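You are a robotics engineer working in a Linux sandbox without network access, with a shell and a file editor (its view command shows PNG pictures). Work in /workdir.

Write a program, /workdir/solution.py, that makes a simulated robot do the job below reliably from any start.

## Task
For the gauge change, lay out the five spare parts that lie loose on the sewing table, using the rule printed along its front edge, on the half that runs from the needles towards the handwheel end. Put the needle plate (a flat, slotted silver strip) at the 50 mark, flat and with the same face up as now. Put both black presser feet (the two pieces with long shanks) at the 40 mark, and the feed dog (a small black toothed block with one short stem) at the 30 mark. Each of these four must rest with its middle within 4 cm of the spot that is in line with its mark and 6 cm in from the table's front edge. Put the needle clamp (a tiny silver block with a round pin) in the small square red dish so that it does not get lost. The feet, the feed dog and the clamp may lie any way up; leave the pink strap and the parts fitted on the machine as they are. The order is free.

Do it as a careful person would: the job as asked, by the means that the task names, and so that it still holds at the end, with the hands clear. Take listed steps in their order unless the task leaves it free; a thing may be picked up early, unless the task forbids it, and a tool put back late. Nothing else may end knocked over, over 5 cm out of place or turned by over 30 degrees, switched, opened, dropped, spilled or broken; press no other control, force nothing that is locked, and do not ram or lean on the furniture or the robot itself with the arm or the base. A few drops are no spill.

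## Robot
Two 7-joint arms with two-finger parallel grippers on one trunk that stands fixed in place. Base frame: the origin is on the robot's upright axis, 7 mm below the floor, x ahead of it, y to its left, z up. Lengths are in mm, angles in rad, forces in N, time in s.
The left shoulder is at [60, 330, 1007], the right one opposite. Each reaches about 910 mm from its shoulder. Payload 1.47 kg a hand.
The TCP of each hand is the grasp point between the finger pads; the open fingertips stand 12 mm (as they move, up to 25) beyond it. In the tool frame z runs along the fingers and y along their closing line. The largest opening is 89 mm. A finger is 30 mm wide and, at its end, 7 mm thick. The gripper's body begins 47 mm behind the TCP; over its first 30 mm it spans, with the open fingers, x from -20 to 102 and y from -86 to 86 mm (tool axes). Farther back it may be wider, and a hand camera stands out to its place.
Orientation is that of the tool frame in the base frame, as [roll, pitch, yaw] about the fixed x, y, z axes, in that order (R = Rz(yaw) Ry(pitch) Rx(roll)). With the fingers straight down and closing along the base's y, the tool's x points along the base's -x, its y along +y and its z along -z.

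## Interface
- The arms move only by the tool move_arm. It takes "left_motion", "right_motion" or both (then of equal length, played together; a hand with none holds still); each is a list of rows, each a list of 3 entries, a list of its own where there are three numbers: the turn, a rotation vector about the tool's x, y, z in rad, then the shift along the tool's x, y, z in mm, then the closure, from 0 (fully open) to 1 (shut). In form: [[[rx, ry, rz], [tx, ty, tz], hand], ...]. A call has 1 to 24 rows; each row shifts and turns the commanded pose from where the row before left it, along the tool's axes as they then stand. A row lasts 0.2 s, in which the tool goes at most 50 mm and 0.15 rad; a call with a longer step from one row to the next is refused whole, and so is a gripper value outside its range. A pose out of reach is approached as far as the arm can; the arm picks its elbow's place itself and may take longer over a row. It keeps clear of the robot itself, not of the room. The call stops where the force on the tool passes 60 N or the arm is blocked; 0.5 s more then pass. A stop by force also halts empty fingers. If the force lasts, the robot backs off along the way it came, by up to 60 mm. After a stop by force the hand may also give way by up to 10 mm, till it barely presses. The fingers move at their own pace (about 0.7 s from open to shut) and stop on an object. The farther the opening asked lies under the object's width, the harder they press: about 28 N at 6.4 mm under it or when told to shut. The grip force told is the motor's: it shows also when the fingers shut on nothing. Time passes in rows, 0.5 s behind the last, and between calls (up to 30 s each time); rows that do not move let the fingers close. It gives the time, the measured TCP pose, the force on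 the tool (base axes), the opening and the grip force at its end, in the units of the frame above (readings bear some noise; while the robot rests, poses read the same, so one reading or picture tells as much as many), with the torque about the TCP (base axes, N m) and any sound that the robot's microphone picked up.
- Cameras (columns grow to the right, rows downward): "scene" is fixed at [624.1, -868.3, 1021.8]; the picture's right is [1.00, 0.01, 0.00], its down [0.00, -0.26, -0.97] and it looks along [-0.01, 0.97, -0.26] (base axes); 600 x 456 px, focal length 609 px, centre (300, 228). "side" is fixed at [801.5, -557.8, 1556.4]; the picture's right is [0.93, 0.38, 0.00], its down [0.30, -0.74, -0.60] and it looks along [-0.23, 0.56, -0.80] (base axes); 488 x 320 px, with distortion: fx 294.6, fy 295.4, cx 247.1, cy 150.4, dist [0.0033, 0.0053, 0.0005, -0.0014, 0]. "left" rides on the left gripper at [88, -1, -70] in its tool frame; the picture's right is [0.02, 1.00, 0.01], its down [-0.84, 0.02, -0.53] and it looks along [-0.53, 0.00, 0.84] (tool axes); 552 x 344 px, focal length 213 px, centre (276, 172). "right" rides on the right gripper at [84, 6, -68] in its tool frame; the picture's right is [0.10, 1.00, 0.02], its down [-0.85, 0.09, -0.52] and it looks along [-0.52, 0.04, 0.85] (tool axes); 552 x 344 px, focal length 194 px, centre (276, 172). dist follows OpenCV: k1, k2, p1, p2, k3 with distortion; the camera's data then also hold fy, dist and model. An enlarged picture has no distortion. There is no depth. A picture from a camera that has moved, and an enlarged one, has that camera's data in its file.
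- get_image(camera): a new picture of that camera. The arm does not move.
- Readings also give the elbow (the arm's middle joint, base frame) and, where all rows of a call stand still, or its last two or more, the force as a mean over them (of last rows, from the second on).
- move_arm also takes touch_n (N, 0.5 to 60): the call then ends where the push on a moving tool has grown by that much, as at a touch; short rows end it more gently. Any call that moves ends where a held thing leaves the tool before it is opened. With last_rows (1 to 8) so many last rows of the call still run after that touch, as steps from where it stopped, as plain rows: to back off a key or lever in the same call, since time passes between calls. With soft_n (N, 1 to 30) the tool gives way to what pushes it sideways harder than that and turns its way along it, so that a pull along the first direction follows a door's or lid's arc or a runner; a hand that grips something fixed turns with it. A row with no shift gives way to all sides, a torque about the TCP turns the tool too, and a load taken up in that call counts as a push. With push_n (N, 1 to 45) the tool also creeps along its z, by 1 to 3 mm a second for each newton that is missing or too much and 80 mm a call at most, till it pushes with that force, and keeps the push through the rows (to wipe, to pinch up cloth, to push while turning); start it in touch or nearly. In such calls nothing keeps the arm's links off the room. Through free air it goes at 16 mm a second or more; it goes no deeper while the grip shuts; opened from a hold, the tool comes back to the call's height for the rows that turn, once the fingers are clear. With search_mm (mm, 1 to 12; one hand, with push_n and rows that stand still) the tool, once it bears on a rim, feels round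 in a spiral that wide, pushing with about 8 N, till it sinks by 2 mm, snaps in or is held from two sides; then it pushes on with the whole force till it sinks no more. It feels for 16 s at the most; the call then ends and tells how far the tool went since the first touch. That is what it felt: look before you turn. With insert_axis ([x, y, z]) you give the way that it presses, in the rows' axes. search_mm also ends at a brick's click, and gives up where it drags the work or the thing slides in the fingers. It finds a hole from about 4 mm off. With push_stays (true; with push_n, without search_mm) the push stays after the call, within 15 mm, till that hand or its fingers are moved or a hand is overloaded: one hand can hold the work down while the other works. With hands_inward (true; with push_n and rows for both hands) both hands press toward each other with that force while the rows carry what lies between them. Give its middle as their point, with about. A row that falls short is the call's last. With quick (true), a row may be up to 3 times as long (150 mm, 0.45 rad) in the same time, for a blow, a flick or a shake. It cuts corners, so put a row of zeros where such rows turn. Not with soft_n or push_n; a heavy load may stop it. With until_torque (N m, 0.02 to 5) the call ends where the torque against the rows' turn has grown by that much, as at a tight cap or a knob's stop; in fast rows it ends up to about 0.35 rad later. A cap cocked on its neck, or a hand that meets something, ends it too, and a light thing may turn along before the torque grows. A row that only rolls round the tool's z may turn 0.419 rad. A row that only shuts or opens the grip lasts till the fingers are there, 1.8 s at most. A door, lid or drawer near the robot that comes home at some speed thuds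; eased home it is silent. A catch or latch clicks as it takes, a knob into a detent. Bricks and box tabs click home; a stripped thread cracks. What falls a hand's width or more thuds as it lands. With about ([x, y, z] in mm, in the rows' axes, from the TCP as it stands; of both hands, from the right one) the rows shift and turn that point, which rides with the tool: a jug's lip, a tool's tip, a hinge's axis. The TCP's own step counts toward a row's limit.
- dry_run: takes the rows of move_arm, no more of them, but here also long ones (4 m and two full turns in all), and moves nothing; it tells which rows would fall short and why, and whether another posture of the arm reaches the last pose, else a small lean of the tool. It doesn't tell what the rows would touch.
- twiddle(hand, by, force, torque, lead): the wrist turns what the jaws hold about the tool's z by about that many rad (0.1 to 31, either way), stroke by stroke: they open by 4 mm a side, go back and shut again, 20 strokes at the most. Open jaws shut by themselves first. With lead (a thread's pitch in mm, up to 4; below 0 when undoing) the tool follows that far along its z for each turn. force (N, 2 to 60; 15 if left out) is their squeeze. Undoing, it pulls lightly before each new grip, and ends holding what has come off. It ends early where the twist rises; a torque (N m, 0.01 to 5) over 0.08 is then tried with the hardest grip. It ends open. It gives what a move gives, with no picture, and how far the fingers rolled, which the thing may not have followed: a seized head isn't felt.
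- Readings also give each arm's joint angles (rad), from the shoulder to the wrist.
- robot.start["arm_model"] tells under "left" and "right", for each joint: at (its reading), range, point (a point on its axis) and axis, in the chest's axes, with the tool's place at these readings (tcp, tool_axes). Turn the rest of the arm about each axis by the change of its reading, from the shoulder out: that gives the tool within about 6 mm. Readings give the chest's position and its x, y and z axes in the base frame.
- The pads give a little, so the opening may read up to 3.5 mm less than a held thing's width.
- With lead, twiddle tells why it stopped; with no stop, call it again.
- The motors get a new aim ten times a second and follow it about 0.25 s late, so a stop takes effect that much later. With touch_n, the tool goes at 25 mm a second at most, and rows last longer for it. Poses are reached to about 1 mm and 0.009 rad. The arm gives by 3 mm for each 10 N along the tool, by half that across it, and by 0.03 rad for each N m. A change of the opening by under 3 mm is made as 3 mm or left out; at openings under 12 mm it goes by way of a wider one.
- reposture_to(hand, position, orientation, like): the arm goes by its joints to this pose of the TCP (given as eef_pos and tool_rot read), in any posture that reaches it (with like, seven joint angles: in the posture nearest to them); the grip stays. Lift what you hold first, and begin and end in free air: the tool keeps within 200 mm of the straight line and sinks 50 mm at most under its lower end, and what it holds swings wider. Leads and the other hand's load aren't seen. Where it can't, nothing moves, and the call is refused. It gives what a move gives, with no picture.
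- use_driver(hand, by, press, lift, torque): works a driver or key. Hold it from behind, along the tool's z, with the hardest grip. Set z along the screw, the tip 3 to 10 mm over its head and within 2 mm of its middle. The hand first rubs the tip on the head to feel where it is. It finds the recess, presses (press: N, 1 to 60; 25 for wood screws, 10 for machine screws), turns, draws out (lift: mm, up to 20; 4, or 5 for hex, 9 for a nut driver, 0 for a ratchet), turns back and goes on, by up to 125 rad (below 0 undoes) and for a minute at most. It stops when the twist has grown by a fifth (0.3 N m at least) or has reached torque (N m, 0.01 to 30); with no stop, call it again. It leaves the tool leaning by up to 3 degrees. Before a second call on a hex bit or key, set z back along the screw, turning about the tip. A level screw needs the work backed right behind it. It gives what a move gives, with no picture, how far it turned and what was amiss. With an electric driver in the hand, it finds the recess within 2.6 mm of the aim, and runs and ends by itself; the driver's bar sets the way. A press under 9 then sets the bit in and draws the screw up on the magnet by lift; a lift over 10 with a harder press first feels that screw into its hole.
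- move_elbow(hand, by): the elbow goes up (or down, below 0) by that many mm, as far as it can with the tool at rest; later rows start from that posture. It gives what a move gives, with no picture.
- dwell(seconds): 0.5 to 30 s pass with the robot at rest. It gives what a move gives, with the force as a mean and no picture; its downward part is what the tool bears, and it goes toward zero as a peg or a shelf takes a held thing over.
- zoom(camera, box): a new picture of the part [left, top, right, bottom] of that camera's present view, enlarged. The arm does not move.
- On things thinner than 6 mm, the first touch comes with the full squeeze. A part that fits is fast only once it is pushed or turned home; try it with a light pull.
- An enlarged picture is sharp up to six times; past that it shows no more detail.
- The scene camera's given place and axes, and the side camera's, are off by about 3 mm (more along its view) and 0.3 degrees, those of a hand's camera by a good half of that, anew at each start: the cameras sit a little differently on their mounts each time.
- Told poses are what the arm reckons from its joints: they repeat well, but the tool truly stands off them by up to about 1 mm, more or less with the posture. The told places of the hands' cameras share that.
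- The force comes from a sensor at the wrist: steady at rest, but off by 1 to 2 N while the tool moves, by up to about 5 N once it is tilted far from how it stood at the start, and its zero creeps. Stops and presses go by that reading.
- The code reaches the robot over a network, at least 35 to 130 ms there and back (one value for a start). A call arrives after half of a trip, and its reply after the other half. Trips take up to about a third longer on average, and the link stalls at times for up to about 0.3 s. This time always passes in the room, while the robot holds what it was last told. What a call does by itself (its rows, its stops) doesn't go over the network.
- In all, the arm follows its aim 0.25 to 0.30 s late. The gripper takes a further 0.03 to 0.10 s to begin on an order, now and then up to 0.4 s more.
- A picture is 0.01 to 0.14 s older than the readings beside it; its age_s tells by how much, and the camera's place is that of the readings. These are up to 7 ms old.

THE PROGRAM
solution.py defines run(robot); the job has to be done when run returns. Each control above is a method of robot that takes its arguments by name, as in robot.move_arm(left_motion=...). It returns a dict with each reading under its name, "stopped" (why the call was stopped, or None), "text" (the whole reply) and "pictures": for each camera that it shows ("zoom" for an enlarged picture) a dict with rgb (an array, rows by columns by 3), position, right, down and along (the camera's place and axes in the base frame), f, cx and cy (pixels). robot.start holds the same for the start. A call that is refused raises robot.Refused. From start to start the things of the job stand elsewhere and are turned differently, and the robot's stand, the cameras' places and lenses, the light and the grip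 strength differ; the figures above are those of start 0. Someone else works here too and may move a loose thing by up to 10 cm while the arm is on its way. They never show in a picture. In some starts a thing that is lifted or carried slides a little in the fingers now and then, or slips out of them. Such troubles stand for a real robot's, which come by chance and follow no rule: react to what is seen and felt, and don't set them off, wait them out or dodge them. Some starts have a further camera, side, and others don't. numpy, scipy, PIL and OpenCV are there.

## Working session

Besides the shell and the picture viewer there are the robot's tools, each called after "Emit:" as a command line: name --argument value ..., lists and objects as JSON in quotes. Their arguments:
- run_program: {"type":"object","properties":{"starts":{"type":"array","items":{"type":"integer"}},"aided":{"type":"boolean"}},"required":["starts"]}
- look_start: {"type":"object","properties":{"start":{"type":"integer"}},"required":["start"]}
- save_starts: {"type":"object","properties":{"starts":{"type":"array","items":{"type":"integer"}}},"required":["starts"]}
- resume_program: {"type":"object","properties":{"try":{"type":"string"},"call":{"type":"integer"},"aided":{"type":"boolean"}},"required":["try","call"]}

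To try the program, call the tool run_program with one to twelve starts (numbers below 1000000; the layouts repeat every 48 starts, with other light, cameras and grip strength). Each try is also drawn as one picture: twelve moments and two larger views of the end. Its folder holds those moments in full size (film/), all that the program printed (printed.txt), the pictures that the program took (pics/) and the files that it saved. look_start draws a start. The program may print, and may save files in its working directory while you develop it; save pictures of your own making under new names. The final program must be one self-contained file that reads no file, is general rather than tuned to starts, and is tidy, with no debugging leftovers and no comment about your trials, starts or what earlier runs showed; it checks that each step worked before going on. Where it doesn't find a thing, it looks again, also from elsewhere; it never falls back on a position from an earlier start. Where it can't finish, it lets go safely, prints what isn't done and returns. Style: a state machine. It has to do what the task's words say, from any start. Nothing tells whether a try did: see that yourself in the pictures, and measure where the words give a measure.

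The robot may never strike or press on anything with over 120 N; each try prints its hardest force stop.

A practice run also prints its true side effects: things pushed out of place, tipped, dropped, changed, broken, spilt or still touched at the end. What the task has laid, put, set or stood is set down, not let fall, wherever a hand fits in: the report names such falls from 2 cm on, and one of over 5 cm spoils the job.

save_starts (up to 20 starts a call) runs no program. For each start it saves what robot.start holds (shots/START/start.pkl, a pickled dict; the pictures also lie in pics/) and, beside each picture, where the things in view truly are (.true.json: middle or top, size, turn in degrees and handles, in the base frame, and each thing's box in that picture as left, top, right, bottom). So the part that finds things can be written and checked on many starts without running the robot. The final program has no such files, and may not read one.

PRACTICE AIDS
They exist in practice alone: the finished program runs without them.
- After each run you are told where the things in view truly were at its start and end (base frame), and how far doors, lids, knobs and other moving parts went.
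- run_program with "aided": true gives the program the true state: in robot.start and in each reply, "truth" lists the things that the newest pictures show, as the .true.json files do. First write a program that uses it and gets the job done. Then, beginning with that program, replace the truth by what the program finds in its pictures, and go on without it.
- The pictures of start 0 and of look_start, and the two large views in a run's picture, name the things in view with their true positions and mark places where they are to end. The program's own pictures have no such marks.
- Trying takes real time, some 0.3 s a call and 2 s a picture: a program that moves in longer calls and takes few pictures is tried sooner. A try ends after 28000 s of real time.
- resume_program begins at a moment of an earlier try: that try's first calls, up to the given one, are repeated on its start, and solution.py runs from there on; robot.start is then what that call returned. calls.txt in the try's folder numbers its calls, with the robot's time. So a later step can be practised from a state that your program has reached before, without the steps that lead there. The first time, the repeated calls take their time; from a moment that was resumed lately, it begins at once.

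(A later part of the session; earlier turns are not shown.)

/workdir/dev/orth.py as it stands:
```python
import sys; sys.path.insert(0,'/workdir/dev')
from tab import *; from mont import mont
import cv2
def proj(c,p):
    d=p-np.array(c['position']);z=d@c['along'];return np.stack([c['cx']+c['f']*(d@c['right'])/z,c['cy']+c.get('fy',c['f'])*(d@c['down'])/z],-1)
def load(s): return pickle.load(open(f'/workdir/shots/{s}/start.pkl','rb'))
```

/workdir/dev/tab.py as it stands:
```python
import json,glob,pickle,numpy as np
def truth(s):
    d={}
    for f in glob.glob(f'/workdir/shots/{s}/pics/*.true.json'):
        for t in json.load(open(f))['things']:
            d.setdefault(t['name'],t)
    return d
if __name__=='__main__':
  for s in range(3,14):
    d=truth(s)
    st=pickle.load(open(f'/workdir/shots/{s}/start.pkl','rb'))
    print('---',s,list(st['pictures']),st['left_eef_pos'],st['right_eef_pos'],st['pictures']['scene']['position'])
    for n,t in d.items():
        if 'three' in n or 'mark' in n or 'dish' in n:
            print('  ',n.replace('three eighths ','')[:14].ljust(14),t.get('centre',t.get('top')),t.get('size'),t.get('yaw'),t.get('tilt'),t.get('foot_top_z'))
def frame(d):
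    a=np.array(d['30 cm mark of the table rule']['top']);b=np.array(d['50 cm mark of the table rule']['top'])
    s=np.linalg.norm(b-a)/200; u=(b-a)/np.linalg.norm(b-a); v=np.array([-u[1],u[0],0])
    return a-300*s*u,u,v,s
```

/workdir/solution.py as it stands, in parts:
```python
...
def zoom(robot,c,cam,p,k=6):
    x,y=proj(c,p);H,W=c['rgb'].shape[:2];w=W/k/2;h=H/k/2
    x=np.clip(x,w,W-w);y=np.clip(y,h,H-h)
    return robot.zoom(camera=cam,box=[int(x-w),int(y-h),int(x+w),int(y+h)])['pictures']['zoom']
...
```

View /tmp/m.png

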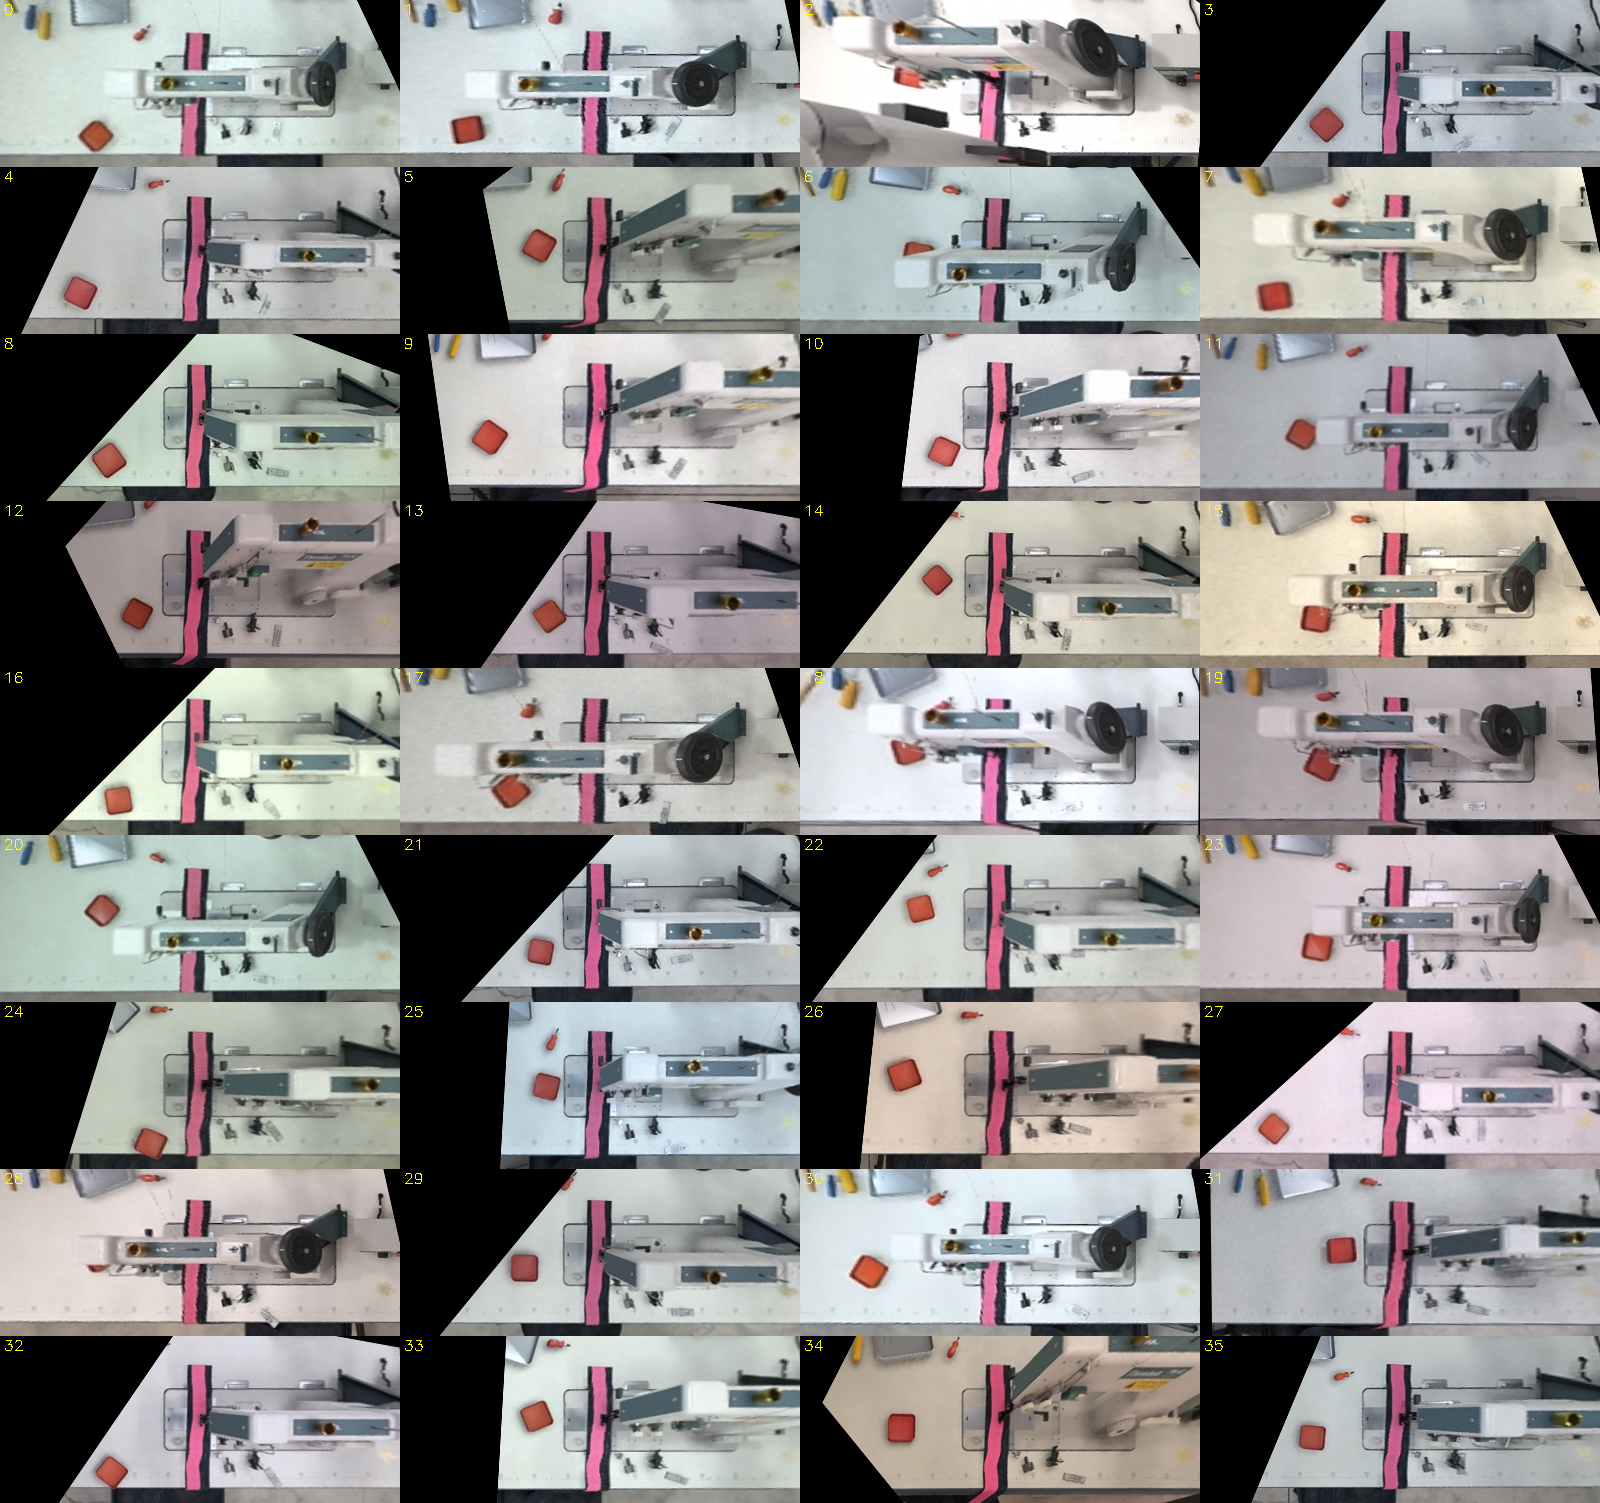

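View /tmp/m2.png

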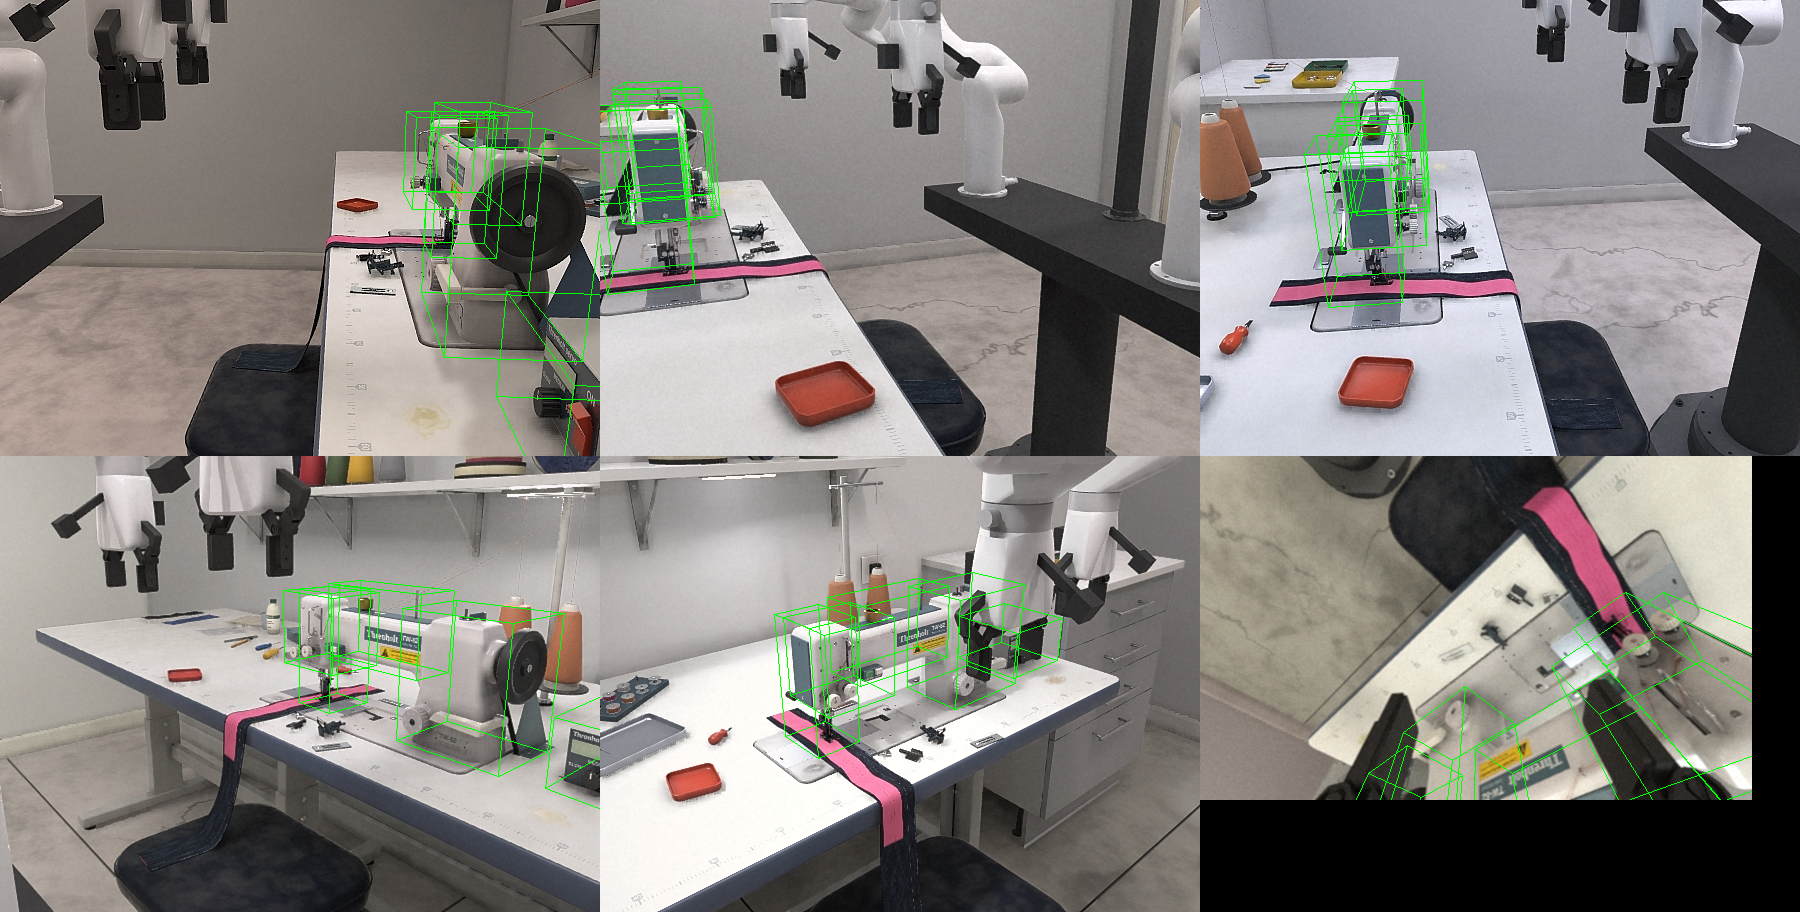

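```bash
cd /workdir; mkdir -p src; cat > src/10_base.py <<'E'
import cv2
import numpy as np
from scipy import ndimage
from scipy.spatial.transform import Rotation

UP = np.array([0.0, 0.0, 1.0])
HANDS = ("left", "right")
EDGE_V = -60.0


class Table:
    """Table frame in mm: u along the rule from its zero, v inward from the line of the spots, h up."""

    def __init__(self, origin, yaw, scale):
        self.origin, self.yaw, self.scale = np.array(origin, float), yaw, scale
        c, s = np.cos(yaw), np.sin(yaw)
        self.axes = np.array([[s, -c, 0.0], [c, s, 0.0], UP])

    def to_base(self, uvh):
        return self.origin + np.asarray(uvh, float) @ self.axes

    def from_base(self, xyz):
        return (np.asarray(xyz, float) - self.origin) @ self.axes.T


def project(picture, points):
    """Pixel columns and rows of base-frame points; points behind the camera land far outside."""
    rays = np.asarray(points, float) - picture["position"]
    depth = np.maximum(rays @ picture["along"], 1e-3)
    return np.stack([picture["cx"] + picture["f"] * (rays @ picture["right"]) / depth,
                     picture["cy"] + picture["f"] * (rays @ picture["down"]) / depth], -1)


def sample(picture, image, points):
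    """The image's values at a grid of base-frame points, and which of them are in view."""
    pixels = np.clip(project(picture, points) - 0.5, -1e4, 1e4).astype(np.float32)
    rows, columns = image.shape[:2]
    inside = ((pixels >= 0) & (pixels <= [columns - 1, rows - 1])).all(-1)
    return cv2.remap(image, pixels, None, cv2.INTER_LINEAR, borderMode=cv2.BORDER_REPLICATE), inside


def balanced(rgb):
    """Colours relative to the bright grey surfaces of the picture."""
    rgb = rgb.astype(np.float32)
    level = rgb.min(-1)
    low, high = np.percentile(level, [70, 95])
    return rgb / np.maximum(np.median(rgb[(level >= low) & (level <= high)], axis=0), 1.0)


def warm_masks(colour):
    """Masks of the pink and of the red pixels of a balanced picture."""
    r, g, b = np.moveaxis(cv2.GaussianBlur(colour, (0, 0), 0.8), -1, 0)
    warm = (r - g > 0.38 * r) & (r > 0.2)
    bluish = b - g > 0.17 * (r - g)
    return warm & bluish, warm & ~bluish


def level_grid(xs, ys, z):
    x, y = np.meshgrid(xs, ys)
    return np.stack([x, y, np.full_like(x, z)], -1)


def rough_table(pictures):
    """A first table frame from the pink strap, which runs under the needles, and the front edge."""
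    colours = [balanced(p["rgb"]) for p in pictures]
    pinks = [warm_masks(c)[0].astype(np.float32) for c in colours]

    def shared_pink(z):
        grid = level_grid(np.arange(150.0, 1200, 6), np.arange(-900.0, 900, 6), z)
        views = [sample(p, m, grid) for p, m in zip(pictures, pinks)]
        votes = np.sort([mask * inside for mask, inside in views], axis=0)
        return grid, votes[:-1].sum(0)

    z = max(np.arange(600.0, 920, 4), key=lambda height: shared_pink(height)[1].sum())
    grid, votes = shared_pink(z)
    strap = grid[votes > 0.5]
    if len(strap) < 40:
        return None

    grid = level_grid(np.arange(100.0, 1200, 3), np.arange(-900.0, 900, 3), z)
    near = np.linalg.norm(grid - np.median(strap, axis=0), axis=-1) < 600
    points, slopes = [], []
    for picture, colour in zip(pictures, colours):
        grey, inside = sample(picture, colour.min(-1), grid)
        dy, dx = np.gradient(cv2.GaussianBlur(grey, (0, 0), 1.0))
        steep = inside & near & (np.hypot(dx, dy) > 0.03)
        points.append(grid[steep][:, :2])
        slopes.append(np.stack([dx[steep], dy[steep]], -1))
    points, slopes = np.concatenate(points), np.concatenate(slopes)
    best = (0.0, 0.0, 0.0)
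    for yaw in np.radians(np.arange(-70, 70, 0.4)):
        inward = np.array([np.cos(yaw), np.sin(yaw)])
        rise, bins = np.histogram(points @ inward, np.arange(200, 1100, 2.0), weights=slopes @ inward)
        rise = ndimage.gaussian_filter1d(rise, 1.5)
        best = max(best, (rise.max(), yaw, bins[rise.argmax()] + 1.0))
    strength, yaw, distance = best
    table = Table([0, 0, z], yaw, 1.0)
    strap = table.from_base(strap)
    strap = strap[(strap[:, 1] > distance + 10) & (strap[:, 1] < distance + 200)]
    if strength < 5 or len(strap) < 25:
        return None
    t = Table(table.to_base([np.median(strap[:, 0]) + 11, distance - EDGE_V, 0]), yaw, 1.0)
    t.dbg=(strength,len(strap))
    return t
E
cat > dev/t_rough.py <<'E'
import sys,time; sys.path.insert(0,'/workdir/dev')
from orth import *
exec(open('/workdir/src/10_base.py').read())
np.set_printoptions(suppress=True,precision=1,linewidth=200)
for s in range(36):
    o,u,v,k=frame(truth(s)); P=load(s)['pictures'];t0=time.time()
    t=rough_table([P[c] for c in ('left','right','scene')])
    if t is None: print(s,None);continue
    d=t.origin-o
    print(s,np.array([d@u,d@v,d[2],np.degrees(t.yaw-np.arctan2(v[1],v[0]))]),np.round(t.dbg),round(k,2),end=' | ' if s%2==0 else '\n')
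print(time.time()-t0)
E
python3 dev/t_rough.py
```

```text
0 [-9.1  1.9  8.   0.2] [ 74. 198.] 0.94 | 1 [-13.5  -2.7   7.    0.6] [ 63. 244.] 1.03
2 [-9.   4.2  7.   0.3] [ 77. 208.] 0.96 | 3 [-9.2  8.7  4.  -0.1] [ 82. 201.] 0.92
4 [-9.   1.9  9.  -0.4] [115. 203.] 0.95 | 5 [-15.4   5.3   3.    0.1] [132. 218.] 0.95
6 [-11.1   2.2  10.   -0.1] [ 61. 214.] 0.93 | 7 [-12.6  -1.5   3.    0.2] [ 81. 261.] 1.08
8 [-11.6   9.9   4.   -0.1] [ 77. 222.] 0.96 | 9 [-10.3  12.5   2.   -0.3] [ 94. 217.] 0.92
10 [-20.3  12.7  -4.   -0. ] [110. 179.] 0.93 | 11 [-16.9   1.1  -2.    0.1] [ 99. 224.] 1.04
12 [-13.2  -1.5   2.    0.4] [ 65. 224.] 1.05 | 13 [-12.4  -0.1   8.    0. ] [ 85. 253.] 1.03
14 [-5.7 11.1  4.  -0.3] [ 84. 225.] 0.95 | 15 [-10.2   3.3   3.   -0.1] [ 73. 224.] 0.96
16 [-16.7   5.9   2.    0.1] [109. 220.] 0.95 | 17 [-8.2 -4.7 14.   0.4] [ 73. 236.] 1.05
18 [-9.2  3.2  8.   0.3] [ 66. 210.] 0.95 | 19 [-7.4  4.8  6.  -0. ] [ 88. 211.] 0.94
20 [-8.1  3.   8.   0.2] [ 67. 224.] 0.96 | 21 [-15.7   4.2   2.    0.4] [117. 232.] 0.94
22 [-13.5  -8.2   5.    0.7] [ 66. 243.] 1.05 | 23 [-6.7  3.2  7.  -0. ] [ 92. 188.] 0.93
24 [-11.5   6.2   6.   -0. ] [ 97. 210.] 0.94 | 25 [-7.  6.  2.  0.] [ 89. 210.] 0.93
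26 [-11.1   3.5  10.   -0.2] [ 58. 229.] 1.04 | 27 [-24.8   0.    1.    0.3] [103. 263.] 1.08
28 [-9.1 -4.1 10.  -0.4] [ 67. 237.] 1.06 | 29 [-9.1  9.6  2.  -0.1] [ 89. 212.] 0.92
30 [-17.3   2.8   0.    0.2] [ 96. 237.] 1.03 | 31 [-14.3   3.7  -1.    0. ] [ 72. 226.] 0.97
32 [-6.8  2.5  8.   0.3] [ 88. 223.] 0.97 | 33 [-10.   -5.3  10.    0.3] [ 89. 215.] 0.97
34 [-13.4  -4.3   6.    0.2] [ 59. 229.] 1.04 | 35 [-18.5  -1.5   8.    0.3] [100. 233.] 1.04
0.9943802356719971
```

```bash
cd /workdir; python3 - <<'E'
s=open('src/10_base.py').read()
i=s.index("    t = Table(table.to_base([np.median")
s=s[:i]+"    return Table(table.to_base([np.median(strap[:, 0]) + 22, distance - EDGE_V, -5]), yaw, 1.0)\n"
open('src/10_base.py','w').write(s)
E
cat > src/20_motion.py <<'E'
from collections import namedtuple

Pose = namedtuple("Pose", "tcp lean yaw")
FINGERS_DOWN = np.diag([-1.0, 1.0, -1.0])
MAX_GAP = 88.8
TCP_TO_WRIST, WRIST_OFFSET, ARM_LENGTH = 247.0, 76.0, 649.0
MAX_SPIN = np.radians(170)
MACHINE = np.array([
    [[-42, 78, 95], [35, 200, 240]],      # head with tension knobs
    [[35, 94, 112], [100, 200, 240]],     # key box
    [[-55, 120, 0], [50, 235, 240]],      # needles, fitted feet and lifter
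    [[50, 112, 115], [270, 200, 270]],    # arm
    [[262, 76, 15], [455, 220, 240]],     # pillar, dial, reverse lever and handwheel
    [[505, 120, 0], [680, 300, 110]],     # motor control
], float)


def attitude(lean, yaw):
    """Tool axes for fingers that lean by a level vector (rad) out of the vertical, turned by yaw."""
    turn = Rotation.from_rotvec([lean[1], -lean[0], 0.0]) * Rotation.from_rotvec(yaw * UP)
    return turn.as_matrix() @ FINGERS_DOWN


def wrap(angle):
    return (angle + np.pi) % (2 * np.pi) - np.pi


def heading(angle):
    return np.array([np.cos(angle), np.sin(angle)])


def tip_depth(gap):
    """How far the fingertips stand beyond the TCP; they swing on 55 mm links."""
    return np.sqrt(55.0 ** 2 - (gap / 2 - 8.9) ** 2) - 29.7


def hand_boxes(gap):
    """The hand as boxes (low and high corner) in the tool frame; the camera sees the first five."""
    half, tip = gap / 2, tip_depth(gap)
    return np.array([
        [[-16, half, -45], [16, half + 15, tip]],
        [[-16, -half - 15, -45], [16, -half, tip]],
        [[-18, 0, -85], [18, half + 43, tip - 48]],
        [[-18, -half - 43, -85], [18, 0, tip - 48]],
        [[-36, -48, -140], [36, 48, -50]],
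        [[-58, -18, -115], [-30, 18, -72]],
        [[62, -22, -100], [106, 22, -46]],
        [[-52, -52, -300], [52, 52, -130]],
    ], float)


def box_points(boxes, count):
    steps = np.linspace(0, 1, count)
    lattice = np.stack(np.meshgrid(steps, steps, steps), -1).reshape(-1, 3)
    return boxes[:, :1] + lattice * (boxes[:, 1:] - boxes[:, :1])


def clearance(table, pose, gap):
    """Distance between the hand and the sewing machine."""
    points = box_points(hand_boxes(gap), 4).reshape(-1, 3) @ attitude(pose.lean, pose.yaw).T
    points = table.from_base(pose.tcp + points)[:, None]
    boxes = MACHINE * table.scale
    outside = np.maximum(np.maximum(boxes[:, 0] - points, points - boxes[:, 1]), 0)
    return np.linalg.norm(outside, axis=-1).min()


def between(start, end, step):
    """Poses from after the start up to the end, each one row from the last."""
    turn = abs(end.yaw - start.yaw) + np.linalg.norm(end.lean - start.lean)
    count = int(max(np.linalg.norm(end.tcp - start.tcp) / step, turn / 0.14)) + 1
    return [Pose(*(a + (b - a) * i / count for a, b in zip(start, end))) for i in range(1, count + 1)]


def shifted(pose, shift):
    return pose._replace(tcp=pose.tcp + shift)


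class Hand:
    """One arm with its gripper and camera."""

    def __init__(self, robot, name):
        self.robot, self.name, self.reply = robot, name, robot.start
        self.opening = MAX_GAP
        model = robot.start["arm_model"][name]
        self.shoulder = np.add(robot.start["chest position"], model["point"][0])
        picture = robot.start["pictures"][name]
        self.lens = {key: picture[key] for key in ("f", "cx", "cy")}
        self.size = np.array(picture["rgb"].shape[1::-1])
        self.mount = {key: picture[key] @ self.axes for key in ("right", "down", "along")}
        self.eye = (picture["position"] - self.tcp) @ self.axes

    def read(self, key):
        return np.array(self.reply[f"{self.name}_{key}"], float)

    @property
    def tcp(self):
        return self.read("eef_pos")

    @property
    def axes(self):
        return Rotation.from_euler("xyz", self.read("tool_rot")).as_matrix()

    @property
    def gap(self):
        return float(self.read("finger_gap"))

    @property
    def pose(self):
        """The measured pose; its yaw counts whole turns the way the last joint stands."""
        along = self.axes[:, 2]
        lean = along[:2] / np.sinc(np.arccos(np.clip(-along[2], -1, 1)) / np.pi)
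        level = attitude(lean, 0.0).T @ self.axes
        yaw = -np.arctan2(level[1, 0], level[0, 0])
        spin = self.read("joint angles")[6] * (1 if self.name == "left" else -1)
        expected = self.bearing(self.tcp - TCP_TO_WRIST * along) + np.pi + spin
        return Pose(self.tcp, lean, expected + wrap(yaw - expected))

    def bearing(self, point):
        return np.arctan2(point[1] - self.shoulder[1], point[0] - self.shoulder[0])

    def reachable(self, tcp, lean, yaw):
        """The pose with its yaw inside the last joint's range, or None if the arm can't take it."""
        along = attitude(lean, yaw)[:, 2]
        wrist = tcp - TCP_TO_WRIST * along
        arm = wrist - self.shoulder
        stretch = np.hypot(arm @ along, np.linalg.norm(np.cross(arm, along)) - WRIST_OFFSET)
        middle = self.bearing(wrist) + np.pi
        spin = wrap(yaw - middle)
        if 200 < stretch < ARM_LENGTH - 14 and abs(spin) < MAX_SPIN:
            return Pose(tcp, np.asarray(lean, float), middle + spin)
        return None

    def send(self, rows, **options):
        closure = float(np.clip(1 - self.opening / MAX_GAP, 0, 1))
        rows = [[turn.tolist(), shift.tolist(), closure] for turn, shift in rows]
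        for first in range(0, len(rows), 24):
            self.reply = self.robot.move_arm(**{f"{self.name}_motion": rows[first:first + 24]}, **options)
            if self.reply["stopped"]:
                return False
        return True

    def move(self, waypoints, step=40.0, **options):
        """Goes through the poses in straight lines; False if the arm was stopped on the way."""
        poses = [self.pose]
        for waypoint in waypoints:
            poses += between(poses[-1], waypoint, step)
        poses += poses[-1:] * 2
        axes = [attitude(pose.lean, pose.yaw) for pose in poses]
        return self.send([(Rotation.from_matrix(a.T @ b).as_rotvec(), a.T @ (q.tcp - p.tcp))
                          for p, q, a, b in zip(poses, poses[1:], axes, axes[1:])], **options)

    def set_opening(self, opening):
        self.opening = float(np.clip(opening, 0, MAX_GAP))
        return self.send([(np.zeros(3), np.zeros(3))] * 2)

    def camera(self):
        """The hand camera's data as the hand now stands."""
        return dict(self.lens, position=self.tcp + self.axes @ self.eye,
                    **{key: self.axes @ axis for key, axis in self.mount.items()})

    def photograph(self, points):
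        """An enlarged picture of the part of the view that holds the base-frame points."""
        pixels = project(self.camera(), points)
        low, high = np.clip(pixels.min(0), 0, self.size), np.clip(pixels.max(0), 0, self.size)
        half = self.size * max(((high - low) / self.size).max(), 1 / 6) / 2
        centre = np.clip((low + high) / 2, half, self.size - half)
        box = np.rint(np.concatenate([centre - half, centre + half])).astype(int).tolist()
        return self.robot.zoom(camera=self.name, box=box)["pictures"]["zoom"]
E
cat > dev/wrap.py <<'E'

# ---- development wrapper ----
import pickle as _pk, time as _tm, traceback as _tb
_LOG = []
def log(*a):
    with np.printoptions(precision=1, suppress=True, linewidth=200):
        _LOG.append(' '.join(('%.2f' % x) if isinstance(x, (float,np.floating)) else str(x) for x in a))
_REC = []
class _Spy:
    def __init__(self, robot):
        self._r = robot; self.start = robot.start; self.Refused = robot.Refused; self.n = 0
        self.truth = {t['name']: t for t in robot.start.get('truth', [])}
    def __getattr__(self, name):
        f = getattr(self._r, name)
        def g(**kw):
            r = f(**kw); self.n += 1
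            for t in r.get('truth', None) or []: self.truth[t['name']] = t
            if name == 'move_arm':
                h = 'left' if 'left_motion' in kw else 'right'
                extra = [l for l in r['text'].split('\n') if not l.startswith(('left_', 'right_', 'clock', 'chest')) and 'joints allow' not in l]
                log('   #%d %.0fs' % (self.n, r['clock']), h[0], len(kw[h + '_motion']), {k: v for k, v in kw.items() if 'motion' not in k} or '', r[h + '_eef_pos'], 'F', r[h + '_wrist_force'], 'g', r[h + '_finger_gap'], r[h + '_finger_force'], 'j7', r[h + '_joint angles'][6], 'el', int(r[h+'_elbow'][2]), ' '.join(extra)[:130])
            return r
        return g
_run = run
def run(robot):
    t0 = _tm.process_time()
    try:
        _run(_Spy(robot))
    except Exception:
        log(_tb.format_exc()); raise
    finally:
        log('cpu', _tm.process_time() - t0)
        open('log.txt', 'w').write('\n'.join(_LOG) + '\n')
        _pk.dump(_REC, open('rec.pkl', 'wb'))
E
cat > dev/collect.py <<'E'
def run(robot):
    T=robot.truth
    a=np.array(T['30 cm mark of the table rule']['top']);b=np.array(T['50 cm mark of the table rule']['top'])
    k=np.linalg.norm(b-a)/200; u=(b-a)/np.linalg.norm(b-a)
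    table=Table(a-300*k*u,np.arctan2(u[0],-u[1]),k)
    H={n:Hand(robot,n) for n in HANDS}
    def travel(h,pose):
        for back in (0,40,80,120,180,260):
            d=-back*table.axes[1]; way=[shifted(h.pose,d),shifted(pose,d),pose] if back else [pose]
            ps=[h.pose]
            for w in way: ps+=between(ps[-1],w,20)
            c=[clearance(table,p,h.opening) for p in ps]
            if min(c)>=min(15,c[0]-1,c[-1]-1): break
        h.move(way); log('travel',back,min(c),'err',h.tcp-pose.tcp,np.degrees(h.pose.lean-pose.lean),np.degrees(h.pose.yaw-pose.yaw))
    def look(h,uv,height=210):
        for back in range(0,200,20):
          for tilt in (20,28,36):
            p=table.to_base([*uv,height]); d=heading(h.bearing(p)); p[:2]-=back*d
            lean=np.radians(tilt)*d; yaw=table.yaw+np.pi
            pose=h.reachable(p-attitude(lean,yaw)@h.eye,lean,yaw)
            if pose and clearance(table,pose,h.opening)>12:
                log('look',uv,back,tilt); return travel(h,pose)
    def shot(h,tag,uv,half):
        c=table.to_base([[uv[0]+i*half[0],uv[1]+j*half[1],0] for i in (-1,1) for j in (-1,1)])
        p=h.photograph(c)
        _REC.append(dict(tag=tag,pic=p,uv=uv,half=half,table=(table.origin,table.yaw,k),tcp=h.tcp,axes=h.axes,gap=h.gap,truth=dict(robot.truth),hand=h.name))
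    def at(n): return table.from_base(T['three eighths '+n]['centre'])[:2]
    def park(h):
        s=1 if h.name=='left' else -1
        travel(h,h.reachable(np.array([340,s*480,table.origin[2]+230]),np.zeros(2),np.pi+s*0.5))
    L,R=H['left'],H['right']
    park(L)
    look(R,(400*k,0)); shot(R,'goal',(400*k,5),(140,80))
    look(R,(170*k,10)); shot(R,'wide',(170*k,10),(140,80))
    for n in ['needle plate','outer presser foot']: shot(R,n,at(n),(65,45))
    park(R)
    look(L,(70*k,25)); shot(L,'wide',(100*k,10),(140,80))
    for n in ['needle clamp','needle plate']: shot(L,n,at(n),(65,45))
    look(L,(-260*k,60),300); shot(L,'dish',(-270*k,90),(230,160))
E
cat src/10_base.py src/20_motion.py dev/collect.py dev/wrap.py > solution.py
```

```text
(no output)
```

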